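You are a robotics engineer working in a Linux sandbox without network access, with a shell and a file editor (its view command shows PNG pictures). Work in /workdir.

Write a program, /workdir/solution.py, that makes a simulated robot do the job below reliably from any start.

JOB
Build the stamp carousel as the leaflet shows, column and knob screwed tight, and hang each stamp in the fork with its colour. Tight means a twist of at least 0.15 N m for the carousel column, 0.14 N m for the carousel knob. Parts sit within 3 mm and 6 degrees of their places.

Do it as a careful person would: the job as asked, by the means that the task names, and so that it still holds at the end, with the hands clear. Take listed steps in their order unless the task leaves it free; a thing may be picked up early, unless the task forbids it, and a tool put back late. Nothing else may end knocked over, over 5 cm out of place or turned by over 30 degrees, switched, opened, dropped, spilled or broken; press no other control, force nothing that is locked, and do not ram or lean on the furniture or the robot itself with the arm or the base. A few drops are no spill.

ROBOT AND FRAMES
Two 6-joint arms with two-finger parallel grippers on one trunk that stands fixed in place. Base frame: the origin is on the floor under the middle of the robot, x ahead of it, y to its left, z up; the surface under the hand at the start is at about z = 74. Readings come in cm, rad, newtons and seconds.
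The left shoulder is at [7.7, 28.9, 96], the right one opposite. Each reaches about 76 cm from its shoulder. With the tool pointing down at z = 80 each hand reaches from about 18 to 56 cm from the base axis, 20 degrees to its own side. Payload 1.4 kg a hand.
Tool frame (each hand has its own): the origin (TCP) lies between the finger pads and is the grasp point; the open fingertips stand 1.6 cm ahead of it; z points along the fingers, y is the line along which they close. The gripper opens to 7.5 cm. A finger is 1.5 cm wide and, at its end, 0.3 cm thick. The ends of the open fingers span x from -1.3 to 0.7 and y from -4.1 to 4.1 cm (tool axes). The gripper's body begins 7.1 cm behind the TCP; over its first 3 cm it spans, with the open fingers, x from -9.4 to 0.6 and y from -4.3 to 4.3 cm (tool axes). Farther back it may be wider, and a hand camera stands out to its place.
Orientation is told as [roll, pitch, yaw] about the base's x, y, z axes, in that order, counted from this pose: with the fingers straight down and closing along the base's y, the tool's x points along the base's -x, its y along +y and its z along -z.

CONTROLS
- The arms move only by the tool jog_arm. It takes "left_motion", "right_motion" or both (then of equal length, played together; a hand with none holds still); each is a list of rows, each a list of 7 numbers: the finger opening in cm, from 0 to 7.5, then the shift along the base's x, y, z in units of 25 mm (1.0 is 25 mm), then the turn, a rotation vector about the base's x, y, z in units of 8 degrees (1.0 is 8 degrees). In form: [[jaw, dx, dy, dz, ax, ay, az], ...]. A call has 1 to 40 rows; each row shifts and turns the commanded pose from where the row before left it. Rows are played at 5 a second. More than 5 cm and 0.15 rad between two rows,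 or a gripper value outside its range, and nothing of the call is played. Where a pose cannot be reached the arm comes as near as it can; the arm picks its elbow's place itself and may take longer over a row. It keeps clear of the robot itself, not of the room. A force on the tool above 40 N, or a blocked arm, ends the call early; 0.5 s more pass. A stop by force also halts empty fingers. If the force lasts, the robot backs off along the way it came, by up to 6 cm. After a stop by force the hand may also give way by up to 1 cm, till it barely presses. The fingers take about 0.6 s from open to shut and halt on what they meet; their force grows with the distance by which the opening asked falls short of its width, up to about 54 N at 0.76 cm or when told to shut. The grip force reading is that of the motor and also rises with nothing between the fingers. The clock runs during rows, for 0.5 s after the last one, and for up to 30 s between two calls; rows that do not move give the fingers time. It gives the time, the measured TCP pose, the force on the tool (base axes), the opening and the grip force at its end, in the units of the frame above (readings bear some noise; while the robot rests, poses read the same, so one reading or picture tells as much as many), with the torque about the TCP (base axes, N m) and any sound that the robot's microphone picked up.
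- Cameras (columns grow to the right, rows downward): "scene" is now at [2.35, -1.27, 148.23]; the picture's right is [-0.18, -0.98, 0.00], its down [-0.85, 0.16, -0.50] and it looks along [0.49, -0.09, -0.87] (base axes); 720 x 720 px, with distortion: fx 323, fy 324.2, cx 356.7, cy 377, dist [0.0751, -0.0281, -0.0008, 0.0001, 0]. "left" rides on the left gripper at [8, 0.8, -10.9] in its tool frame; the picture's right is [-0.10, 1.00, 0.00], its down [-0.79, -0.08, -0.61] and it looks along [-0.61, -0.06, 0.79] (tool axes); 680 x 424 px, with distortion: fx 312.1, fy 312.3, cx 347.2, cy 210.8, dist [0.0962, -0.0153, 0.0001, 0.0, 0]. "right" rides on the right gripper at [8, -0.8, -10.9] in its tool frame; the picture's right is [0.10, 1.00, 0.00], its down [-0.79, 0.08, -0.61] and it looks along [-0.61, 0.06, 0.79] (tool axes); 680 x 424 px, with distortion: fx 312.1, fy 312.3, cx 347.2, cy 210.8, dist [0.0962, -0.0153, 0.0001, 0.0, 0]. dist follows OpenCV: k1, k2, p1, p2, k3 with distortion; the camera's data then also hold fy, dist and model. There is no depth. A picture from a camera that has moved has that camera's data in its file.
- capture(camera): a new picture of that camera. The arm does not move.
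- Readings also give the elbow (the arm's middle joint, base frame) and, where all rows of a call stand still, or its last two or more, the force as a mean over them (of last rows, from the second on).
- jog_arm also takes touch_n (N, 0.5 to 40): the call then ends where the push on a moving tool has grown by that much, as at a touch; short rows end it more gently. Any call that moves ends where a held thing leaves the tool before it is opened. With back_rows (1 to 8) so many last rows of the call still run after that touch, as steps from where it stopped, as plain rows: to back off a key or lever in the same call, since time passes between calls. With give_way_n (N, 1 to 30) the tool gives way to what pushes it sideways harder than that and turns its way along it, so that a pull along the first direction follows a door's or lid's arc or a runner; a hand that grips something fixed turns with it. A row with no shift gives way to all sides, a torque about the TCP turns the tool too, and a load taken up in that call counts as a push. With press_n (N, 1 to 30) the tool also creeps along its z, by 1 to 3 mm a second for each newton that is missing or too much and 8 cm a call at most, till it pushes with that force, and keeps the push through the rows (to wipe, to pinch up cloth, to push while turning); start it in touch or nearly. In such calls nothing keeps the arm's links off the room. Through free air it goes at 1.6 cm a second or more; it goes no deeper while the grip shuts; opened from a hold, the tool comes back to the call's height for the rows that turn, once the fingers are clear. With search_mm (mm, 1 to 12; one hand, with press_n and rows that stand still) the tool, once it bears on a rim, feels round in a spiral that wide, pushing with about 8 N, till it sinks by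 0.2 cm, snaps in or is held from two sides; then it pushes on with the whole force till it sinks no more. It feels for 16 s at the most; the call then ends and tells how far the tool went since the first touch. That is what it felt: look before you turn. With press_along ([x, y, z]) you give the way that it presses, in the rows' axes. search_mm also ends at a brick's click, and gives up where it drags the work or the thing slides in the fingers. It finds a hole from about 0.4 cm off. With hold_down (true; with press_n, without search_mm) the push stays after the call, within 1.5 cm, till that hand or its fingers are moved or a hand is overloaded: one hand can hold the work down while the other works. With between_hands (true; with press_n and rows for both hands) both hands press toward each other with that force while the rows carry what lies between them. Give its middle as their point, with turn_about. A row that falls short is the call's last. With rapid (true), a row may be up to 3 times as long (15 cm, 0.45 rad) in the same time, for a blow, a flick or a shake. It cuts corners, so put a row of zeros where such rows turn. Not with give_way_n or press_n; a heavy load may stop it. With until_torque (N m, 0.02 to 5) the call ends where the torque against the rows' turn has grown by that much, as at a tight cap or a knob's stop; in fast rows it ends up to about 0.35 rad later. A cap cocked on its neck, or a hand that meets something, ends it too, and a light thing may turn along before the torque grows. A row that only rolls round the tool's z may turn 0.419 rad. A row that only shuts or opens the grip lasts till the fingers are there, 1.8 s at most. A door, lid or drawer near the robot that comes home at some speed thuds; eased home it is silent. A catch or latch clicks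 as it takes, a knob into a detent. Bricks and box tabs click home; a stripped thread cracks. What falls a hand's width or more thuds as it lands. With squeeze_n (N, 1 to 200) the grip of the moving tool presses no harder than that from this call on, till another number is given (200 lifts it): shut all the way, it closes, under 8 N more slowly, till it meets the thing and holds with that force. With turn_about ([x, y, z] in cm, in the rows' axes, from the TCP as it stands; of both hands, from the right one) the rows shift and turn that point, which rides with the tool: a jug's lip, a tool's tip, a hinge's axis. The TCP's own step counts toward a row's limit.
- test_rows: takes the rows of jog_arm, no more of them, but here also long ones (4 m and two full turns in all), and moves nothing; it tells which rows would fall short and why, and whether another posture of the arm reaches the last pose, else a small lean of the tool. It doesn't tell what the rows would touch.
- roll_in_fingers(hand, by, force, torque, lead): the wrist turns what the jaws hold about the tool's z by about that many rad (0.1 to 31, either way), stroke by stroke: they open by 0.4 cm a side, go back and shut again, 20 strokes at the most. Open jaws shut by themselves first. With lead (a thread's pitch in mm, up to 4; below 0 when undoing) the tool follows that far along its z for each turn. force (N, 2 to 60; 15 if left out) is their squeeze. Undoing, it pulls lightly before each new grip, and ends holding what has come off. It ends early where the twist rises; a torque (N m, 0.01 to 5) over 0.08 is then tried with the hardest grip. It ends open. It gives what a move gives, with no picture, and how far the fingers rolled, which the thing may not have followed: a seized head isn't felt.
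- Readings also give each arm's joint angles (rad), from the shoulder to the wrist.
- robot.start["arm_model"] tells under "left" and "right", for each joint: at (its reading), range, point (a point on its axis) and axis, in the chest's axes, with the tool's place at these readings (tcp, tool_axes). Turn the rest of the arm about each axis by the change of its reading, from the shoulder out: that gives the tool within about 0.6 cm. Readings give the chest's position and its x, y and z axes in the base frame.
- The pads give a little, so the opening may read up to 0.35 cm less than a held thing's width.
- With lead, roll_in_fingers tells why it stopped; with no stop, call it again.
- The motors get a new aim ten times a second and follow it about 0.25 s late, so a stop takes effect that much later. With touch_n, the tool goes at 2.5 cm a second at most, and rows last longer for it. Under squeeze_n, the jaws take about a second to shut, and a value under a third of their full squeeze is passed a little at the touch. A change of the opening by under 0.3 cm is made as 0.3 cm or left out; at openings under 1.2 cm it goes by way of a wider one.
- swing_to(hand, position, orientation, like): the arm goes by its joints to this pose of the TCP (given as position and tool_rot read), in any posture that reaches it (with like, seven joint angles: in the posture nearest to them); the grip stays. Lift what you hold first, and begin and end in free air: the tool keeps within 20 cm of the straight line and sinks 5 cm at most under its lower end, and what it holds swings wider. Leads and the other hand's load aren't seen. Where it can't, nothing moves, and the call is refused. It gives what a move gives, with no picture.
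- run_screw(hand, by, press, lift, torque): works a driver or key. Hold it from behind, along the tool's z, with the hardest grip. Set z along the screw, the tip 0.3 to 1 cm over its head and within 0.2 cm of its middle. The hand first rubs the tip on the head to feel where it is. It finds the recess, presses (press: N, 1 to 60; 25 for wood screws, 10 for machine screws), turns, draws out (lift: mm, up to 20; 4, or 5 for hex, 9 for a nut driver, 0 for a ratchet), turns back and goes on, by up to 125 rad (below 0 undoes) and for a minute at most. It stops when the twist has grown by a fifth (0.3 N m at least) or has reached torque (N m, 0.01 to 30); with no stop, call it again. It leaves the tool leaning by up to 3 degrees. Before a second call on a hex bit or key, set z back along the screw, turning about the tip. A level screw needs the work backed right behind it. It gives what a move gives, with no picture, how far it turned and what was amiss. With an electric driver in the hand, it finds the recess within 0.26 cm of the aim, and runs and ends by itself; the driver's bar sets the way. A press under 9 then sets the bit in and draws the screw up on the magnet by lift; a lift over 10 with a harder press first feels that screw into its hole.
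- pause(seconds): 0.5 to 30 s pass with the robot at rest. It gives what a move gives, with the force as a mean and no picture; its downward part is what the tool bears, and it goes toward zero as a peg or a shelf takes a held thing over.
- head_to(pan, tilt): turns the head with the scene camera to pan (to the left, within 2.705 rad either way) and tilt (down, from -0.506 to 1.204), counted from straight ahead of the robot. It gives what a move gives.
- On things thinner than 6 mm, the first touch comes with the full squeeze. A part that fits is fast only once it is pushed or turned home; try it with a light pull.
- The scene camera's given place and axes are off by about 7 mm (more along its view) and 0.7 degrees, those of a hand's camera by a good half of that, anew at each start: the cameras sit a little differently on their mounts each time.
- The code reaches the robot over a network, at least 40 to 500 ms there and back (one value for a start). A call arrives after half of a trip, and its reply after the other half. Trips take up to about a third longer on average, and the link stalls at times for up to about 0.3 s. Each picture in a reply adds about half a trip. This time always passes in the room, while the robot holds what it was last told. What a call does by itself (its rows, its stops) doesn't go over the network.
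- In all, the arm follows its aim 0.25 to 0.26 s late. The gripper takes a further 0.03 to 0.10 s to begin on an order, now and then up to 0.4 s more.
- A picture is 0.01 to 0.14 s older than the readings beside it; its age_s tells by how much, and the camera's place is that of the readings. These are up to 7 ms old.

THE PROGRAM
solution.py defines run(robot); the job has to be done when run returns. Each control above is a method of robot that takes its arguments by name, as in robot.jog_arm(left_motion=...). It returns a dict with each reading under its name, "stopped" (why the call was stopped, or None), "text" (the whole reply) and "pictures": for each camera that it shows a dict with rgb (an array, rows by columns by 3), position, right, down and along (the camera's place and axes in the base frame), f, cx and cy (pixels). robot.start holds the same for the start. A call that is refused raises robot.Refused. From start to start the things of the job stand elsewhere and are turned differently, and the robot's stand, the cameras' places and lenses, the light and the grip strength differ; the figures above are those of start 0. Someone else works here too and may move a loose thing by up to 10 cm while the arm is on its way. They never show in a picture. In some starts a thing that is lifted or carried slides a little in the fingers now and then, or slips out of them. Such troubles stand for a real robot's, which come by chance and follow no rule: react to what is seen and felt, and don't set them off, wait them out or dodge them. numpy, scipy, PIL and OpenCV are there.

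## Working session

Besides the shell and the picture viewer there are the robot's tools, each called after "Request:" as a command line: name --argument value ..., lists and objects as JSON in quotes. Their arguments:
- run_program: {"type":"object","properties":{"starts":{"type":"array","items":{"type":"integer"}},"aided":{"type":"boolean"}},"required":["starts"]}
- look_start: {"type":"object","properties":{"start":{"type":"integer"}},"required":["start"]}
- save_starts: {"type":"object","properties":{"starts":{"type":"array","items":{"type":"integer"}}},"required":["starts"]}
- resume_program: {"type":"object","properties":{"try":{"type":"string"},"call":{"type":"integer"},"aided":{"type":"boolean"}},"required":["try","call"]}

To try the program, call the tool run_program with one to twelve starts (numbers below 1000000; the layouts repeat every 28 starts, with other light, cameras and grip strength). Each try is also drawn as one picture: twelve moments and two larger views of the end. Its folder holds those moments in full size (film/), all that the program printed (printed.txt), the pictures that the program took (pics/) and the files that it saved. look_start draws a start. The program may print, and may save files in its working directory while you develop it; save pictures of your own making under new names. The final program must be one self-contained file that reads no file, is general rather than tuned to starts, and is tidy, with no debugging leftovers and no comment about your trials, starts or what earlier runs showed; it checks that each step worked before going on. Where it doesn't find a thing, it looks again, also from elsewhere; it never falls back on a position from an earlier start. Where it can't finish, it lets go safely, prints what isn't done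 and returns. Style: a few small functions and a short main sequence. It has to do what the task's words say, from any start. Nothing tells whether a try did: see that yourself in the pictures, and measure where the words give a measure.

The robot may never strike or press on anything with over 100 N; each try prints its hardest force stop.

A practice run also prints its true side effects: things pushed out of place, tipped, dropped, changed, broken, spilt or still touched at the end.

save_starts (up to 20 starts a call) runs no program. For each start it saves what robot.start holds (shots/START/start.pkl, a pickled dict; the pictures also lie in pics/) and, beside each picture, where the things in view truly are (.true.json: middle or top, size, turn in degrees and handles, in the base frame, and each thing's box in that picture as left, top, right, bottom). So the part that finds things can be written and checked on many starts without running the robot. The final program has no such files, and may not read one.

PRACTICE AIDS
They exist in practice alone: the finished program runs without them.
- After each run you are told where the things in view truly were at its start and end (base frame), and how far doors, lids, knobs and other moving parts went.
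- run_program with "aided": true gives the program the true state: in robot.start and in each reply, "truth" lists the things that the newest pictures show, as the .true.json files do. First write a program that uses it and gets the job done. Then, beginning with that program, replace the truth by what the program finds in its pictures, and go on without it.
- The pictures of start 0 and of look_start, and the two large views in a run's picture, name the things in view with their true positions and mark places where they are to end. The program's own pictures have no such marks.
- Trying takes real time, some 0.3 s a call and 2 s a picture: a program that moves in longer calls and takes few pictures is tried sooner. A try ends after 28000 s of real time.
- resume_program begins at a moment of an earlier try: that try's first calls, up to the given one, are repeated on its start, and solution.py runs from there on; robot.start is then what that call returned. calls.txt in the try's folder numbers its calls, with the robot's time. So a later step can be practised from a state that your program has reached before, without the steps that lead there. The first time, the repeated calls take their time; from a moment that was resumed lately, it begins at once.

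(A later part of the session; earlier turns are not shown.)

View /workdir/view/a.png

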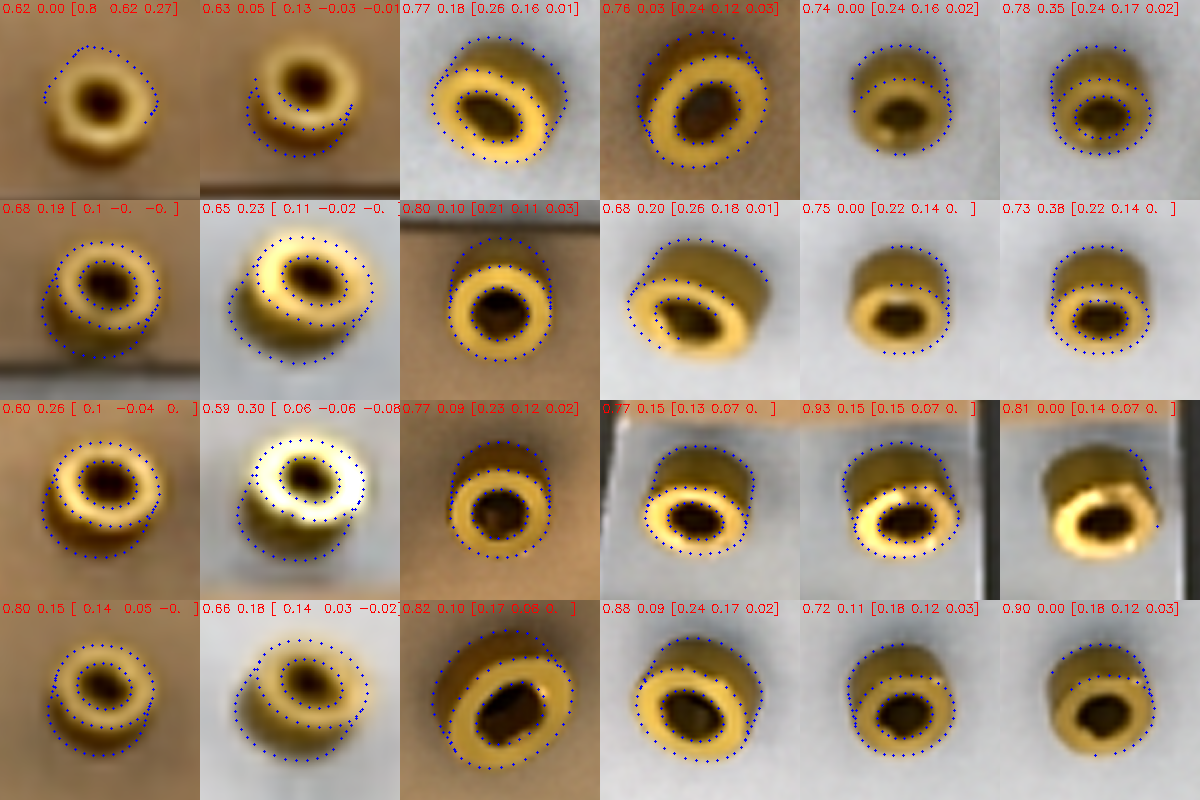

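```bash
cd /workdir; ls; ls src dev runs | head -100; cat dev/build.sh
```

```text
dev
pics
runs
shots
solution.py
src
start0
view
dev:
D.pkl
D1.pkl
D2.2.pkl
base.py
build.sh
cal1.py
cal2.py
cal3.py
cal4.pkl
cal4.py
cal5.py
cal6.py
cal7.py
cal7_1.pkl
cal7_2.2.pkl
cal8.py
cams4.pkl
col.py
dbg.py
det.py
det2.py
det3.py
det4.py
det5.py
dims.py
fing.py
fing2.py
fing3.py
fr.py
kin0.py
kp.py
lf.py
mont.py
mount.pkl
mounts.pkl
ov0.py
plot.py
sol.py
sv.py
t2.py
t3.py
tab.py
util.py
vis.py
x1.py
z1.py
zoom.py

runs:
003_start0
004_start0
005_start0
005_start3
006_start11
006_start21
007_start11
007_start21
008_start3
009_start1
009_start10
009_start16
009_start2
009_start20
009_start3
009_start4
009_start5

src:
a_geo.py
b_see.py
c_arm.py
d_bench.py
e_job.py
#!/bin/sh
cd /workdir; cat src/a_geo.py src/b_see.py src/c_arm.py src/d_bench.py src/e_job.py > dev/sol.py
if [ "$1" = final ]; then cp dev/sol.py solution.py; else cat dev/sol.py $1 dev/dbg.py > solution.py; fi
python3 -c "import ast;ast.parse(open('/workdir/solution.py').read())"; wc -l dev/sol.py
```

```bash
cd /workdir; cat src/a_geo.py
```

```text
"""Builds the stamp carousel and hangs each stamp in the fork of its colour.

One Kalman filter holds the errors of both arms, of the three cameras and of every thing's pose.
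It is fed by fitting the things' outlines to the pictures; all moves are planned on what it holds.
Lengths are in cm, angles in rad, and a pose is a 4 x 4 matrix or a stack of them.
"""
from collections import namedtuple
from functools import cached_property, lru_cache

import cv2
import numpy as np
from numpy.linalg import inv, norm
from scipy.spatial import ConvexHull, cKDTree
from scipy.spatial.transform import Rotation

X, Y, Z = 0, 1, 2
EYE = np.eye(4)
UP = np.array([0., 0., 1.])
TABLE = 74.0
RANDOM = np.random.default_rng(0)


# ---------------------------------------------------------------- geometry

def shift(x=0., y=0., z=0.):
    offset = np.stack(np.broadcast_arrays(x, y, z), -1)
    pose = np.tile(EYE, offset.shape[:-1] + (1, 1))
    pose[..., :3, 3] = offset
    return pose


def turn(axis, angle):
    pose = np.tile(EYE, np.shape(angle) + (1, 1))
    i, j = (axis + 1) % 3, (axis + 2) % 3
    pose[..., i, i] = pose[..., j, j] = np.cos(angle)
    pose[..., j, i] = np.sin(angle)
    pose[..., i, j] = -np.sin(angle)
    return pose


def twist(step):
    """The pose that a shift and a rotation vector, six numbers in all, stand for."""
    pose = shift(*step[..., :3].T)
    pose[..., :3, :3] = Rotation.from_rotvec(step[..., 3:]).as_matrix()
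    return pose


def untwist(pose):
    return np.concatenate([pose[..., :3, 3], Rotation.from_matrix(pose[..., :3, :3]).as_rotvec()], -1)


def adjoint(pose):
    """Carries a small twist from the frame of the pose to the base frame."""
    matrix = np.kron(np.eye(2), pose[:3, :3])
    matrix[:3, 3:] = np.cross(pose[:3, 3], pose[:3, :3].T).T
    return matrix


def apply(pose, points):
    return np.asarray(points, float) @ np.swapaxes(pose[..., :3, :3], -1, -2) + pose[..., None, :3, 3]


def unit(vectors):
    return vectors / np.maximum(norm(vectors, axis=-1, keepdims=True), 1e-9)


def circle(count):
    return np.arange(count) * 2 * np.pi / count


def tilt(pose):
    return np.arccos(np.clip(pose[..., Z, Z], -1, 1))


def grid(*axes):
    return np.stack(np.meshgrid(*axes, indexing="ij"), -1).reshape(-1, len(axes)).astype(float)


# ---------------------------------------------------------------- shapes

class Shape:
    """Edges to look for in pictures, and convex solids that hide things and must not be hit."""

    def __init__(self):
        self.edges = np.zeros((0, 4, 3))  # point, tangent and the normals of the two faces that meet there
        self.solids = []
        self.skin = np.zeros((0, 3))

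    def edge(self, points, tangents, one, other, crease=False):
        """An edge shows where just one of its faces does; a crease shows with its second face."""
        self.edges = np.vstack([self.edges, np.stack(
            np.broadcast_arrays(points, tangents, -other if crease else one, other), 1)])

    def line(self, corners, one=UP, other=-UP, step=0.25):
        corners = np.array(corners, float)
        for a, b in zip(corners, corners[1:]):
            count = int(np.clip(round(norm(b - a) / step), 1, 40))
            self.edge(a + (b - a) * (np.arange(count)[:, None] + 0.5) / count, unit(b - a), one, other)
        return self

    def solid(self, corners, step=0.4):
        hull = ConvexHull(corners)
        middle = corners.mean(0)
        radius = norm(corners - middle, axis=1).max()
        self.solids.append((np.unique(hull.equations.round(5), axis=0), middle, radius))
        shares = np.linspace(0, 1, int(3 * radius / step) + 2)
        a, b = grid(shares, shares).T
        points = (np.c_[a * b, a * (1 - b), 1 - a] @ corners[hull.simplices]).reshape(-1, 3)
        points = np.vstack([corners, points])
        self.skin = np.vstack([self.skin, points[np.unique((points / step).round(), axis=0, return_index=True)[1]]])
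        return self

    def lathe(self, profile, creases=(), at=(0, 0, 0)):
        """A body of revolution, from its (radius, height) profile."""
        def swept(pair, angles):
            return np.c_[pair[0] * np.cos(angles), pair[0] * np.sin(angles), pair[1] + 0 * angles]

        profile = np.array(profile, float)
        slopes = unit(np.diff(profile, axis=0))
        normals = slopes[:, ::-1] * [1, -1]
        for i in range(1, len(profile) - 1):
            ring = circle(int(8 + 22 * profile[i, 0]))
            self.edge(at + swept(profile[i], ring), swept([1, 0], ring + np.pi / 2),
                      swept(normals[i - 1], ring), swept(normals[i], ring), i in creases)
        ring = circle(40)
        for low, high, slope, normal in zip(profile, profile[1:], slopes, normals):
            if slope[1] > 0:
                count = round(norm(high - low) / 0.25)
                for k in range(count):
                    self.edge(swept(low + (high - low) * (k + 0.5) / count, ring), swept(slope, ring),
                              swept(normal, ring - ring[1] / 2), swept(normal, ring + ring[1] / 2))
                self.solid(np.vstack([swept(low, ring[::2]), swept(high, ring[::2])]))
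        return self

    def block(self, half_x, half_y, height, step=0.25):
        corners = np.array([[1, 1, 0], [-1, 1, 0], [-1, -1, 0], [1, -1, 0]]) * [half_x, half_y, 0]
        for a, b in zip(corners, np.roll(corners, -1, 0)):
            side = np.cross(unit(b - a), UP)
            self.line([a, b], side, -UP, step)
            self.line([a + UP * height, b + UP * height], side, UP, step)
            self.line([a, a + UP * height], side, unit(a - b), step)
        return self.solid(np.vstack([corners, corners + UP * height]), 1.6 * step)

    @cached_property
    def ball(self):
        middle = (self.skin.min(0) + self.skin.max(0)) / 2
        return middle, norm(self.skin - middle, axis=1).max()

    def hides(self, eye, points, grow):
        """Which of the points lie behind the shape, seen from the eye."""
        def near(middle, radius):
            return np.flatnonzero(norm(middle - eye) ** 2 - (rays @ (middle - eye)) ** 2 < (radius + abs(grow)) ** 2)

        hidden = np.zeros(len(points), bool)
        rays = unit(points - eye)
        for planes, middle, radius in self.solids if len(near(*self.ball)) else ():
            which = near(middle, radius)
            there = points[which] @ planes[:, :3].T + planes[:, 3] - grow
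            here = eye @ planes[:, :3].T + planes[:, 3] - grow
            crossing = there / np.where(there == here, 1e-9, there - here)
            hidden[which] |= (np.where(there > here, crossing, 0).max(1, initial=0)
                              < np.where(there < here, crossing, 1).min(1, initial=1))
        return hidden


# Colours as shares of the table's; the first eight in their order round the wheel.
COLOURS = {"red": (.76, .25, .27), "orange": (.97, .54, .28), "yellow": (.94, .83, .27), "green": (.30, .59, .33),
           "teal": (.24, .62, .64), "blue": (.27, .39, .75), "purple": (.51, .32, .69), "pink": (.95, .51, .74),
           "black": (.29, .30, .31), "white": (.90, .93, .97), "steel": (.58, .53, .48),
           "brass": (.70, .55, .22), "shadow": (.25, .20, .12), "wood": (.80, .63, .43), "table": (.9, .9, .9)}
STAMP_COLOURS = list(COLOURS)[:8]
BOARD = (9.0, 38.0, 0.6)  # half depth, half width, height
BOSS, STUD = 2.2, 3.4  # heights on the foot
SHOULDER, SPINDLE, COLUMN = 7.9, 12.6, 13.6  # heights on the column
COLLAR, PLATE, HUB, KNOB = 1.2, 0.31, 2.2, 2.08
CHIN = 4.65  # a stamp hangs by the underside of its head, this far over its sole
DOT, FORK, MOUTH = 4.3, 6.55, 8.33  # radii on the wheel

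# paint: spots with their radii and colours; rests: the poses in which it can lie;
# width: its width where it is gripped; floor: how far down on it the fingertips go.
Kind = namedtuple("Kind", "shape paint rests width floor", defaults=(None, None))


def lying(height, lean=np.pi / 2):
    return list(turn(Z, circle(24)) @ shift(z=height) @ turn(Y, lean))


def wheel_shape():
    shape = Shape().lathe([(0, PLATE), (1.29, PLATE), (1.29, HUB), (.58, HUB), (0, HUB)], (2, 3))
    prong = np.array([[5.9, .53, PLATE], [7.68, .53, PLATE], [MOUTH, 1.03, PLATE]])
    tooth = np.vstack([prong, apply(turn(Z, np.pi / 4), prong[::-1] * [1, -1, 1])])
    for fork in turn(Z, circle(8)):
        shape.lathe([(1, PLATE), (.8, PLATE), (0, PLATE)], (1,), fork[:3, X] * DOT)
        shape.line(apply(fork, np.vstack([prong[0] * [1, -1, 1], tooth])))
        shape.solid(apply(fork, np.vstack([tooth, tooth * [1, 1, 0]])))
    return shape.solid(apply(turn(Z, circle(16)), [[5.9, 0, 0], [5.9, 0, PLATE]]).reshape(-1, 3))


def leaflet_shape():
    sheet = shift(z=.5) @ turn(Y, .543)
    shape = Shape().solid(apply(sheet, grid((0, .4), (-21, 21), (0, 30.4))), 1.2)
    shape.line(apply(sheet, [(0, 21, 12), (0, 21, 30.4), (0, -21, 30.4), (0, -21, 12)]), step=1)
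    for height in (9.4, 17.9):
        shape.line(apply(sheet, [(0, 20, height), (0, -20, height)]), step=2)
    return shape


def catalogue():
    foot = Shape().lathe([(0, 0), (6.18, 0), (6.18, .81), (1.6, 1.6), (1.4, BOSS), (.39, BOSS), (.39, STUD), (0, STUD)])
    column = Shape().lathe([(0, 0), (1.24, 0), (1.24, SHOULDER), (.5, SHOULDER), (.5, SPINDLE), (.37, SPINDLE),
                            (.37, COLUMN), (0, COLUMN)], (2,))
    collar = Shape().lathe([(0, 0), (1.06, 0), (1.06, COLLAR), (.59, COLLAR), (0, COLLAR)], (2, 3))
    knob = Shape().lathe([(0, 0), (1.46, 0), (1.46, 1.69), (1.03, KNOB), (0, KNOB)])
    stamp = Shape().block(1.37, 1.37, 1.78).lathe([(0, 1.78), (.78, 1.78), (.45, 2.45), (.45, CHIN), (1.12, CHIN),
                                                   (1.14, 5.63), (.91, 6.19), (0, 6.4)])
    dots = [((DOT * np.cos(a), DOT * np.sin(a), PLATE), .3, colour) for a, colour in zip(circle(8), STAMP_COLOURS)]
    kinds = {
        "board": Kind(Shape().block(*BOARD, .5), [((0, 0, .6), (6, 35, 0), "wood")], [EYE]),
        "leaflet": Kind(leaflet_shape(), [((11.2, 15.3, 19.1), 1, "black")], turn(Z, np.arange(-.24, .25, .06))),
        "foot": Kind(foot, [((0, 0, 1), 3, "black")], [EYE], .78, BOSS + .15),
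        "wheel": Kind(wheel_shape(), [((0, 0, PLATE), 2.4, "white")] + dots, turn(Z, circle(40)), 2.58, .6)}
    for colour in STAMP_COLOURS:
        kinds[colour + " stamp"] = Kind(stamp, [((0, 0, 5.4), .4, colour)],
                                        list(turn(Z, circle(24)[:6])) + lying(1.49, 1.64), 2.28, CHIN - .1)
    kinds["knob"] = Kind(knob, [((0, 0, 1), .7, "black")],
                         [EYE, shift(z=KNOB) @ turn(Y, np.pi)] + lying(1.46), 2.92, .3)
    kinds["column"] = Kind(column, [((0, 0, 7.2), .8, "steel")], [EYE] + lying(1.24), 2.48, 6.3)
    for name in ("first collar", "second collar"):
        kinds[name] = Kind(collar, [((0, 0, .8), .65, "brass"), ((0, 0, COLLAR), .1, "shadow")],
                           [EYE] + lying(1.06), 2.12, .2)
    return kinds


@lru_cache(maxsize=None)
def hand_shape(gap):
    """Fingers, gripper body and camera in the tool frame, with the fingers' outline as that camera sees it."""
    outline = [[(.52, 0, 1.56), (-.11, 0, 1.56)], [(-.62, 0, 1.4), (-1.77, 0, .1), (-3.27, 0, -2.3)],
               [(.62, .263, 1.5), (.81, .442, -.4)], [(.81, .588, -1.3), (.81, 1.757, -4.1)]]
    cuts = [grid((back, .62), (0, thick), (z,))
            for z, back, thick in ((1.6, -.5, .3), (-1, -2.6, .65), (-4.8, -5.5, 2.25), (-7.1, -9.4, 2.25))]
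    shape = Shape()
    for finger in (np.diag([1, side, 1, 1]) @ shift(y=gap / 2) for side in (1, -1)):
        for corners in outline:
            shape.line(apply(finger, corners), step=0.1)
        for a, b, step in zip(cuts, cuts[1:], (.6, 1.2, 2)):
            shape.solid(apply(finger, np.vstack([a, b])), step)
    shape.solid(grid((-9.4, .6), (-4.8, 4.8), (-6.2, -10.1)), 2)
    shape.solid(grid((-7.8, -1), (-3.4, 3.4), (-10.1, -19)), 2.5)
    shape.solid(grid((-1, 7), (-1.3, 1.3), (-11.3, -12.8)), 1.5)
    return shape.solid(grid((7, 10.5), (-2.1, 2.1), (-10.1, -13.6)), 1.5)


def link_shapes():
    """Generous hulls of upper arm, forearm and wrist, each in the frame of its joint."""
    cube = grid(*[(-1, 1)] * 3)
    ends = [[(0, 0, 0), (0, 0, 26.4)], [(0, 0, 0), (6, 0, 6), (24.5, 0, 6)], [(0, 0, 0), (7.4, 0, 0), (7.4, 0, 5)]]
    return [None] + [Shape().solid(np.vstack([4 * cube + end for end in link]), 3.5) for link in ends] + [None, None]
```

```bash
cd /workdir; cat src/b_see.py
```

```text
# ---------------------------------------------------------------- what is known

class Belief:
    """The joint covariance of the errors of all nodes."""

    def __init__(self):
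        self.nodes = []
        self.cov = np.zeros((0, 0))

    def enrol(self, node):
        self.nodes.append(node)
        self.cov = np.pad(self.cov, (0, 6))
        return slice(len(self.cov) - 6, len(self.cov))

    def sensitivity(self, node, camera):
        """How the errors move the node against the camera, as a twist in the node's frame."""
        return adjoint(inv(node.pose)) @ (node.jacobian() - camera.jacobian())

    def update(self, node, camera, fit):
        """Takes in the fit, going over it again since large errors do not add up linearly."""
        slope = self.sensitivity(node, camera)
        doubt = slope @ self.cov @ slope.T
        seen = inv(camera.pose) @ fit.pose
        gain = self.cov @ slope.T @ inv(doubt + 1e-10 * np.eye(6))
        for _ in range(2):
            change = twist((gain @ untwist(inv(node.pose) @ camera.pose @ seen)).reshape(-1, 6))
            for other, step in zip(self.nodes, change):
                other.error = other.error @ step
        self.cov -= self.cov @ slope.T @ fit.weight @ slope @ self.cov
        self.cov = (self.cov + self.cov.T) / 2


class Node:
    """A frame that hangs on its parent with an uncertain error; the room itself is None."""
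    name, pivot = None, (0, 0, 0)

    def __init__(self, belief, parent=None, given=EYE, spread=(0,) * 6, shape=None):
        self.belief, self.slot = belief, belief.enrol(self)
        self.parent, self.given, self.error, self.shape = parent, given, EYE, shape
        self.loosen(spread)

    @property
    def local(self):
        return self.given @ self.error

    @property
    def pose(self):
        return self.parent.pose @ self.local if self.parent else self.local

    def rides_on(self, node):
        return self is node or bool(self.parent and self.parent.rides_on(node))

    def jacobian(self):
        matrix = self.parent.jacobian() if self.parent else np.zeros((6, len(self.belief.cov)))
        matrix[:, self.slot] = adjoint(self.pose)
        return matrix

    def doubt(self, local, spread):
        """The covariance for a spread that is given along the parent's axes and about the pivot."""
        carry = adjoint(shift(*self.pivot)) @ np.kron(np.eye(2), local[:3, :3].T)
        return carry @ np.diag(np.square(spread)) @ carry.T

    def loosen(self, spread, keep=1.0):
        """Adds doubt, and keeps only a share of what was learnt."""
        cov = self.belief.cov
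        cov[self.slot] *= keep
        cov[:, self.slot] *= keep
        cov[self.slot, self.slot] += self.doubt(self.given, spread)
        self.error = twist(keep * untwist(self.error))

    def put(self, parent, pose, spread):
        self.parent, self.given = parent, inv(parent.pose) @ pose if parent else pose
        self.loosen(spread, keep=0)


class Thing(Node):
    """A thing of the room; it has no shape till it has been found."""

    def __init__(self, belief, name, kind):
        super().__init__(belief)
        self.name, self.kind, self.pivot = name, kind, kind.paint[0][0]
        self.credit = 0.  # how well the last clear view bore it out


# ---------------------------------------------------------------- pictures

Fit = namedtuple("Fit", "quality shown pose weight")
PLAIN = ("steel", "white")  # these look like the table, and show by their edges
SPOTS = grid((-1, 0, 1), (-1, 0, 1), [0])
GOOD = 0.55  # the least quality of a fit that counts
UNSEEN = Fit(0, 0, None, None)


def colour_distance(seen, name):
    ratio = np.log((seen + .08) / (np.float32(COLOURS[name]) + .08))
    return norm(ratio - 0.7 * ratio.mean(-1, keepdims=True), axis=-1)


def direction(normals):
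    return np.round(np.arctan2(normals[:, 1], normals[:, 0]) * 8 / np.pi).astype(int) % 8


class Picture:
    def __init__(self, data, camera):
        self.camera = camera
        self.rgb = data["rgb"].astype(np.float32) / 255
        self.light = cv2.GaussianBlur(self.rgb ** np.float32(2.2), (0, 0), 0.7)
        self.focal, self.centre = np.array([data["f"], data["fy"]]), np.array([data["cx"], data["cy"]])
        self.lens = np.array(data["dist"], float)
        self.size = np.array(self.rgb.shape[1::-1])

    def project(self, pose, points):
        ahead = apply(inv(self.camera.pose) @ pose, points)
        flat = ahead[..., :2] / np.maximum(ahead[..., 2:], 1e-3)
        r2 = np.minimum((flat ** 2).sum(-1, keepdims=True), 3)
        skew = self.lens[[3, 2]]
        bent = flat * (1 + self.lens[0] * r2 + self.lens[1] * r2 ** 2 + 2 * (flat.clip(-2, 2) @ skew)[..., None])
        return (bent + r2 * skew) * self.focal + self.centre

    def inside(self, pixels):
        return ((pixels > 3) & (pixels < self.size - 4)).all(-1)

    @staticmethod
    def sample(image, pixels):
        return cv2.remap(image, pixels.astype(np.float32), None, cv2.INTER_CUBIC, borderMode=cv2.BORDER_REPLICATE)

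    def in_view(self, node, pose, points):
        """Which points of a node at this pose are neither out of the picture nor behind something else."""
        shown = self.inside(self.project(pose, points))
        camera = self.camera.pose
        for other in self.camera.belief.nodes:
            if other.shape and other is not node and other.name != "board" and shown.any():
                back = inv(other.pose)
                eye = apply(back @ camera, [[0, 0, 2.5 if other is self.camera.parent else 0]])[0]
                shown &= ~other.shape.hides(eye, apply(back @ pose, points), 0 if isinstance(other, Thing) else .2)
        return shown

    def silhouette(self, shape, pose):
        eye = (inv(pose) @ self.camera.pose)[:3, 3]
        faces = np.einsum("nij,nj->ni", shape.edges[:, 2:], eye - shape.edges[:, 0]) > 0
        edges = shape.edges[faces[:, 0] != faces[:, 1]]
        own_hand = self.camera.parent and shape is self.camera.parent.shape
        return edges if own_hand else edges[~shape.hides(eye, edges[:, 0], -0.02)]

    def outline(self, node, shape, pose):
        """The edges that show at this pose, and their share of the whole silhouette."""
        edges = self.silhouette(shape, pose)
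        shown = self.in_view(node, pose, edges[:, 0])
        return edges[shown], shown.sum() / max(1, len(shown))

    def pixels(self, edges, pose):
        """Where the edges lie in the picture, and their normals there."""
        pixels = self.project(pose, edges[:, 0])
        return pixels, unit(self.project(pose, edges[:, 0] + 0.01 * edges[:, 1]) - pixels)[:, ::-1] * [1, -1]

    def linearise(self, edges, pose, step):
        """Pixels and normals of the edges, and how the pixels move with the step."""
        pixels, normals = self.pixels(edges, pose @ twist(step))
        return pixels, normals, (self.project(pose @ twist(step + 1e-4 * np.eye(6)), edges[:, 0]) - pixels) / 1e-4

    @cached_property
    def edge_maps(self):
        """Edge strength in eight directions, spread out widely, a little and not at all."""
        smooth = cv2.GaussianBlur(self.rgb, (0, 0), 0.8)
        dx, dy = cv2.Sobel(smooth, -1, 1, 0), cv2.Sobel(smooth, -1, 0, 1)
        strength = np.array([norm(dx * np.cos(a) + dy * np.sin(a), axis=2) for a in np.float32(circle(16)[:8])])
        clear = (strength - np.roll(strength, 4, 0)).clip(0) / (strength + 0.2)
        return [np.array([cv2.blur(cv2.dilate(layer, np.ones((k, k))), (k, k)) for layer in clear]) for k in (5, 3, 1)]

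    def scan(self, pixels, normals, slopes, doubt):
        """The step within the doubt that lays an outline best on the picture's edges, by a narrowing random search."""
        root = np.linalg.cholesky(doubt)
        moves = root.T @ slopes.reshape(6, -1)
        sizes, axes = np.linalg.eigh(moves @ moves.T / len(pixels))
        sizes = np.sqrt(sizes.clip(1e-9))
        if sizes.max() < 0.8:
            return np.zeros(6)
        some = RANDOM.permutation(len(pixels))[:90]
        moves = np.einsum("ij,jnk->ink", (root @ axes).T, slopes[:, some])
        tries = 1.3 * RANDOM.normal(size=(int(np.clip(4 * np.prod(1 + sizes), 150, 6000)), 6))
        for maps, reach in zip(self.edge_maps[:1] + self.edge_maps, (2.5, 1.5, .8, 0)):
            score = self.lookup(maps, direction(normals[some]), pixels[some] + np.tensordot(tries, moves, 1))
            best = tries[np.argsort(0.003 * (tries ** 2).sum(1) - score)[:12]]
            tries = np.vstack([best, best.repeat(15, 0) + RANDOM.normal(size=(180, 6)) * np.minimum(reach / sizes, .6)])
        return root @ axes @ best[0]

    def snap(self, pixels, normals, span):
        """How far along each normal the nearest strong edge lies, and how clear it is."""
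        offsets = np.arange(-span - 1, span + 1.01, 0.5)
        line = pixels[:, None] + normals[:, None] * offsets[:, None]
        light = sum(self.sample(self.light, line + side * normals[:, None, ::-1] * [1, -1]) for side in (-1, 0, 1)) / 3
        level = (light[:, 4:] + light[:, :-4]).mean(2).clip(1e-3) / 2
        rise = norm(light[:, 2:] - light[:, :-2], axis=2)
        before, here, after = rise[:, :-2], rise[:, 1:-1], rise[:, 2:]
        strength = np.where((here > before) & (here >= after), 32 * here * level ** -0.545, 0)
        peak = np.arange(len(pixels)), (strength * np.exp(-(offsets[2:-2] / span) ** 2)).argmax(1)
        fine = offsets[2:-2] + (0.25 * (before - after) / np.minimum(before - 2 * here + after, -1e-9)).clip(-.5, .5)
        return fine[peak], ((strength[peak] - 1.5) / 5).clip(0, 1)

    def fit(self, node, shape, pose, doubt):
        """Lays the shape's outline on the picture near the pose; the quality is the share that finds an edge."""
        edges, shown = self.outline(node, shape, pose)
        if len(edges) < 20 or shown < 0.25:
            return UNSEEN
        sight = (inv(pose) @ self.camera.pose)[:3, 3] - edges[:, 0].mean(0)
        extent = norm(edges[:, 0].std(0))
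        about = adjoint(shift(*edges[:, 0].mean(0)))
        flaws = np.diag(np.repeat([0.005 + 0.003 * extent + 0.0005 * norm(sight), 0.002 + 0.02 / extent], 3) ** 2)
        flaws[:3, :3] += np.outer(sight, sight) * (0.001 + 0.025 / extent) ** 2
        true_doubt, doubt = doubt, doubt + about @ flaws @ about.T
        blur = np.hypot(0.8, 0.05 * self.focal[0] / norm(sight))
        step = self.scan(*self.linearise(edges, pose, np.zeros(6)), doubt)
        edges, shown = self.outline(node, shape, pose @ twist(step))
        if len(edges) < 20:
            return UNSEEN
        for span in (3, 3, 2, 2, 2):
            pixels, normals, slopes = self.linearise(edges, pose, step)
            slope = (slopes * normals).sum(2)
            miss, clear = self.snap(pixels, normals, round(span * blur))
            trust = clear / (1 + (2.5 * miss / span / blur) ** 2) ** 2 / (0.7 * blur) ** 2
            information = slope * trust @ slope.T
            damping = inv(np.eye(6) + information @ doubt)
            pull = damping @ slope @ (trust * (miss + step @ slope))
            step = doubt @ pull
        quality = np.mean((clear > 0.2) & (abs(miss) < blur)) - 0.01 * max(0, step @ pull - 16)
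        if isinstance(node, Thing) and quality > GOOD:
            quality -= self.off_colour(node, pose @ twist(step))
        return Fit(quality, shown, pose @ twist(true_doubt @ pull), damping @ information)

    @cached_property
    def white(self):
        """The table's colour, which is the commonest among those with much blue in them."""
        pixels = self.project(EYE, grid(np.arange(21, 70), np.arange(-45, 45), [TABLE]))
        colours = self.sample(self.rgb, np.vstack([pixels[self.inside(pixels)], self.centre])[None])[0]
        return np.median(colours[colours[:, 2] >= np.percentile(colours[:, 2], 70)], axis=0).clip(0.05)

    def likeness(self, colour):
        """Where the picture has this colour."""
        if colour in PLAIN:
            return self.edge_maps[1].max(0).clip(.2, .6) - .2
        own, table, wood = (np.exp(-(colour_distance(self.rgb / self.white, name) / .25) ** 2)
                            for name in (colour, "table", "wood"))
        return own / (own + table + wood + 0.2)

    def lookup(self, maps, layers, pixels):
        at = pixels.round().astype(int).clip(0, self.size - 1)
        return maps[layers, at[..., 1], at[..., 0]].mean(-1)

    def promise(self, thing, pose, moves, alike):
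        """How much speaks for the thing at the pose, moved in the picture by each of the moves."""
        edges = self.silhouette(thing.kind.shape, pose)
        pixels, normals = self.pixels(edges[::1 + len(edges) // 60], pose)
        point, radius, _ = thing.kind.paint[0]
        within = self.project(pose, point + radius * SPOTS)
        beyond = np.vstack([pixels + 4 * unit(pixels - pixels.mean(0)), 1.9 * pixels - 0.9 * pixels.mean(0)])[::3]
        return (self.lookup(self.edge_maps[0], direction(normals), pixels + moves[:, None])
                + 0.7 * self.lookup(alike[None], 0, within + moves[:, None])
                - self.lookup(alike[None], 0, beyond + moves[:, None]))

    def off_colour(self, thing, pose):
        """How much the colours speak against the thing being at this pose."""
        misses = []
        for point, radius, colour in thing.kind.paint:
            spots = point + radius * SPOTS
            spots = spots[self.in_view(thing, pose, spots)]
            if len(spots) and colour != "steel":
                seen = self.sample(self.rgb, self.project(pose, spots)[None])[0].clip(0) / self.white
                own = colour_distance(seen, colour)
                rivals = STAMP_COLOURS if colour in STAMP_COLOURS else [colour]
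                nearest = np.min([colour_distance(seen, rival) for rival in rivals], axis=0)
                misses.append(np.percentile((own - 0.25).clip(0) + 2 * (own - nearest), 35))
        return np.mean(misses or 0)
```

```bash
cd /workdir; cat src/c_arm.py
```

```text
# ---------------------------------------------------------------- arms

JOINT_AXES = (Z, Y, Y, Y, Z, X)
JOINT_PLACES = [EYE, shift(2), shift(z=26.4), shift(24.5, 0, 6), shift(7.4), EYE]
JOINT_RANGE = np.array([[-1.9, -1.5, -1.15, -1.535, -1.535, -2.059], [1.9, 2.05, 1.45, 1.535, 1.535, 2.059]])
FLANGE = turn(Y, np.pi / 2) @ shift(4.4, 0, 16.63)
MASSES = {1: (1.5, (0, 0, 13.2)), 2: (1.0, (12.2, 0, 3)), 3: (.45, (3.7, 0, 3)), 4: (.4, (2, 0, 0)), 5: (.7, (8, 0, -1))}
DOWN = turn(Y, np.pi)  # the tool with its fingers straight down
SLACK = np.array([.05, .05, .05, .002, .002, .002])  # what the arm's model leaves unexplained
WIDE = 7.5


class Setback(Exception):
    """A step has not worked."""


def chain(base, q, errors=(EYE,) * 6):
    frames = [base]
    for i, axis in enumerate(JOINT_AXES):
        frames.append(frames[-1] @ JOINT_PLACES[i] @ turn(axis, q[..., i]) @ errors[i])
    return frames[1:]


def joints_for(pose):
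    """The joint angles of an ideal arm for a tool pose in its base's frame; NaN beyond its reach."""
    wrist = pose @ inv(FLANGE)
    x, y, z = (wrist[..., i, 3] for i in range(3))
    azimuth = np.arctan2(y, x)
    wrist = turn(Z, -azimuth) @ wrist
    pitch = np.arctan2(-wrist[..., Z, X], wrist[..., X, X])
    wrist = turn(Y, -pitch) @ wrist
    out, up = np.hypot(x, y) - 2 - 7.4 * np.cos(pitch), z + 7.4 * np.sin(pitch)
    upper, fore = 26.4, np.hypot(24.5, 6)
    cosine = (out ** 2 + up ** 2 - upper ** 2 - fore ** 2) / (2 * upper * fore)
    bend = np.arccos(np.where(abs(cosine) < 1, cosine, np.nan))
    shoulder = np.arctan2(out, up) - np.arctan2(fore * np.sin(bend), upper + fore * cosine)
    elbow = bend + np.arctan2(6, 24.5) - np.pi / 2
    return np.stack([azimuth, shoulder, elbow, pitch - shoulder - elbow, np.arctan2(wrist[..., Y, X], wrist[..., X, X]),
                     np.arctan2(wrist[..., Z, Y], wrist[..., Z, Z])], -1)


def weight_torques(q):
    frames = chain(EYE, q)
    torques = np.zeros(q.shape)
    for link, (mass, centre) in MASSES.items():
        for i in range(1, link + 1):
            lever = apply(frames[link], [centre])[..., 0, :] - frames[i][..., :3, 3]
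            torques[..., i] -= 0.0981 * mass * (np.cross(lever, UP) * frames[i][..., :3, JOINT_AXES[i]]).sum(-1)
    return torques


def droop(q):
    """What play and sag add to the wrist's angles behind the motors."""
    torques = weight_torques(q) * [0, 0, 0, 1, 1, 0]
    return np.radians(0.2 * np.tanh(torques / 0.15) + 0.19 * torques)


def friction(q):
    """How far each joint trails its aim while it moves."""
    return np.radians([.62, .8, .6, 1.1, 1, .82] + abs(weight_torques(q)) * [0, .1, .09, .2, .2, 0])


def camera_pose(data):
    pose = shift(*data["position"])
    pose[:3, :3] = np.transpose([data["right"], data["down"], data["along"]])
    return twist(untwist(pose))


class Arm:
    def __init__(self, robot, belief, side):
        self.robot, self.side, self.sign = robot, side, 1 if side == "left" else -1
        self.base = Node(belief, None, shift(6, 30 * self.sign, 96), (1, 1, .8, .004, .012, .007))
        self.links = []
        for axis, spread, shape in zip(JOINT_AXES, (.001, .008, .008, .05, .05, .05), link_shapes()):
            self.links.append(Node(belief, (self.links or [self.base])[-1], EYE, np.eye(6)[3 + axis] * spread, shape))
        self.tool = Node(belief, self.links[-1], FLANGE, SLACK)
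        self.q = np.zeros(6)
        self.aim = self.read(robot.start)
        mount = inv(self.aim) @ camera_pose(robot.start["pictures"][side])
        self.camera = Node(belief, self.tool, mount, (.35, .25, .42, .004, .004, .004))
        self.jaw = WIDE
        self.bias = np.radians([0, .6, .22, .2, 0, 0])  # how far the joints rest from their aims

    def read(self, reply):
        self.gap = reply[self.side + "_finger_gap"]
        self.torque = reply[self.side + "_wrist_torque"][Z]
        self.tool.shape = hand_shape(round(self.gap, 1))
        roll, pitch, yaw = reply[self.side + "_tool_rot"]
        pose = shift(*reply[self.side + "_position"]) @ turn(Z, yaw) @ turn(Y, pitch) @ turn(X, roll) @ DOWN
        self.take_pose(pose)
        return pose

    def take_pose(self, pose):
        q = joints_for(inv(self.base.given) @ pose)
        if np.isfinite(q).all():
            keep = np.exp(-0.02 - 2 * norm(q - self.q))
            self.q = q
            self.tool.loosen(SLACK * np.sqrt(1 - keep ** 2), keep)
            self.base.loosen(SLACK * np.sqrt(1 - keep ** 2) / 3)
            for link, place, axis, angle in zip(self.links, JOINT_PLACES, JOINT_AXES, q + droop(q)):
                link.given = place @ turn(axis, angle)

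    def frames(self, q):
        """Where the six links and, last, the tool truly are at these joint readings."""
        frames = chain(self.base.pose, q + droop(q), [link.error for link in self.links])
        return frames + [frames[-1] @ self.tool.local]

    def solve(self, pose, margin=0.03):
        """The joint readings that truly bring the tool to the pose; NaN where there are none."""
        q = joints_for(inv(self.base.pose) @ pose @ inv(self.tool.error))
        q = q - droop(q) - [untwist(link.error)[3 + axis] for link, axis in zip(self.links, JOINT_AXES)]
        within = ((q > JOINT_RANGE[0] + margin) & (q < JOINT_RANGE[1] - margin)).all(-1, keepdims=True)
        return np.where(within, q, np.nan)

    def play(self, poses, **options):
        """Sends the aim through the poses; tells whether nothing stopped it."""
        rows = []
        for pose in poses:
            step = np.r_[(pose - self.aim)[:3, 3] / 2.5, untwist(pose @ inv(self.aim))[3:] / np.radians(8)]
            parts = 1 + int(max(norm(step[:3]) / 1.95, norm(step[3:]) / 1.06))
            rows += [[float(self.jaw), *(step / parts).tolist()]] * parts
            self.aim = pose
        for first in range(0, len(rows), 40):
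            reply = self.robot.jog_arm(**{self.side + "_motion": rows[first:first + 40]}, **options)
            pose = self.read(reply)
            if reply["stopped"]:
                self.aim = pose
                return False
        return True

    def steer(self, path, **options):
        aims = np.clip(path - self.bias, *JOINT_RANGE)
        return self.play(chain(self.base.given, aims)[-1] @ FLANGE, **options)

    def drive(self, path, pace=4.0, **options):
        """Follows the joint path at up to pace cm a row, leading each joint by its friction."""
        if not np.isfinite(path).all():
            raise Setback("out of reach")
        path = np.vstack([self.q, path])
        tool = self.frames(path)[-1]
        steps = untwist(inv(tool[:-1]) @ tool[1:])
        effort = np.r_[0, np.cumsum(np.maximum(norm(steps[:, :3], axis=1) / pace, norm(steps[:, 3:], axis=1) / .135))]
        count = np.arange(int(effort[-1]) + 3) + 1
        ramp = np.r_[0, np.cumsum(np.minimum(np.minimum(1.5 * count, count[::-1] ** 1.6 / 2), 3))]
        path = np.transpose([np.interp(ramp / ramp[-1] * effort[-1], effort, joint) for joint in path.T])
        lead = np.tanh(np.diff(path, axis=0) / 1e-4) * friction(path[1:])
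        return self.steer(np.vstack([path[1:] + lead, path[-1] + lead[-1], path[-1]]), **options)

    def straight(self, pose, pace=1.5):
        here = self.tool.pose
        return self.drive(self.solve(here @ twist(np.linspace(0, untwist(inv(here) @ pose), 7)[1:]), -0.05), pace)

    def settle(self, pose, tolerance):
        """Shakes the joints out of their friction till the tool rests at the pose."""
        q = self.solve(pose, -0.05)
        if not np.isfinite(q).all():
            raise Setback("out of reach")
        for _ in range(4):
            if norm((self.tool.pose - pose)[:3, 3] * [1, 1, .5]) < tolerance:
                break
            shake = np.outer([1.3, -1.25, 1.15, -1.05, .95, -.85, 0], np.where(q > self.q, 1, -1) * friction(q))
            self.steer(q + shake)
            self.bias += 0.6 * (self.q - q)

    def grip(self, opening):
        self.jaw = opening
        self.play([self.aim] * 2)

    def posture(self, x, y, z, yaw, pitch):
        """Joint readings for a tool pose that is given as for the left arm."""
        return self.solve(shift(x, y * self.sign, z) @ turn(Z, np.radians(yaw) * self.sign)
                          @ turn(Y, -np.radians(pitch)) @ DOWN, -0.2)


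# ---------------------------------------------------------------- keeping clear

HIT = 1000.0


class Surroundings:
    """Tells how near an arm and its load come to everything else."""

    def __init__(self, arm, opening=None):
        self.arm = arm
        nodes = [node for node in arm.base.belief.nodes if node.shape]
        self.others = cKDTree(np.vstack([apply(node.pose, node.shape.skin) for node in nodes
                                         if not node.rides_on(arm.base)]))
        self.hand = hand_shape(round(opening, 1)).skin if opening else arm.tool.shape.skin
        self.margins = np.r_[np.full(sum(len(link.shape.skin) for link in arm.links[2:4]), 2.),
                             0.25 + 0.08 * norm(self.hand, axis=1)]
        for node in nodes:
            if isinstance(node, Thing) and node.rides_on(arm.tool) and not opening:
                load = apply(inv(arm.tool.pose) @ node.pose, node.shape.skin[::1 + len(node.shape.skin) // 400])
                self.hand, self.margins = np.vstack([self.hand, load]), np.r_[self.margins, np.full(len(load), .5)]

    def crowding(self, q, berth, lift=0.):
        """A cost for each set of joint readings: HIT or more for a collision, less for coming within the berth."""
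        frames = self.arm.frames(q)
        points = np.concatenate([apply(frames[i], self.arm.links[i].shape.skin) for i in (2, 3)]
                                + [apply(frames[-1], self.hand)], axis=1) + lift * UP
        room = np.minimum(self.others.query(points, distance_upper_bound=2 + berth)[0], points[..., Z] - TABLE)
        room -= self.margins
        return ((1 - room / berth).clip(0) ** 2).sum(1) + HIT * (room < 0).sum(1)

    def rate(self, poses):
        """A cost for each tool pose, from its crowding and the arm's posture."""
        q = self.arm.solve(poses, 0.07)
        able = np.isfinite(q[..., 0])
        cost = np.full(able.shape, np.inf)
        if able.any():
            q = q[able]
            cost[able] = (0.3 * self.crowding(q, 1.0, 0.5) + 0.4 * (q[:, 4:] ** 2).sum(1)
                          + 3 * np.exp(-np.minimum(q - JOINT_RANGE[0], JOINT_RANGE[1] - q) / 0.12).sum(1))
        return np.where(cost < 0.3 * HIT, cost, np.inf)

    def route(self, goal):
        """A joint path to the goal, by way of two points that a random search moves clear of everything."""
        def weigh(vias):
            stops = np.vstack([self.arm.q, vias, goal])
            lengths = norm(np.diff(stops, axis=0) * [40, 35, 25, 18, 15, 8], axis=1)
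            path = np.vstack([np.linspace(a, b, int(length / 1.5) + 2)[1:]
                              for a, b, length in zip(stops, stops[1:], lengths)])
            crowding = self.crowding(path, 2.5)
            return lengths.sum() + crowding.sum(), crowding, vias, path

        ends = np.array([self.arm.q, goal])
        inside = JOINT_RANGE * 0.96
        best = min((weigh(np.clip(ends + np.array([0, -rise - fold, fold, rise, 0, 0]), *inside))
                    for rise, fold in [(0, 0), (.12, 0), (.25, 0), (.4, 0), (.1, .4), (.3, .5)]), key=lambda w: w[0])
        for attempt in range(200):
            clear = best[1].max() < max(best[1][0], best[1][-1]) + HIT / 2
            if clear and (attempt > 25 or best[1].sum() < 3 * (1 + best[1][0] + best[1][-1]) < HIT):
                return best[3]
            other = weigh(np.clip(best[2] + RANDOM.normal(size=(2, 6)) * RANDOM.choice([.04, .1, .25]), *inside))
            best = min(best, other, key=lambda w: w[0])
        raise Setback("no clear way")


def travel(arm, goal, pace=4.0):
    if not np.isfinite(goal).all():
        raise Setback("out of reach")
    return norm(goal - arm.q) < 0.01 or arm.drive(Surroundings(arm).route(goal), pace)
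```

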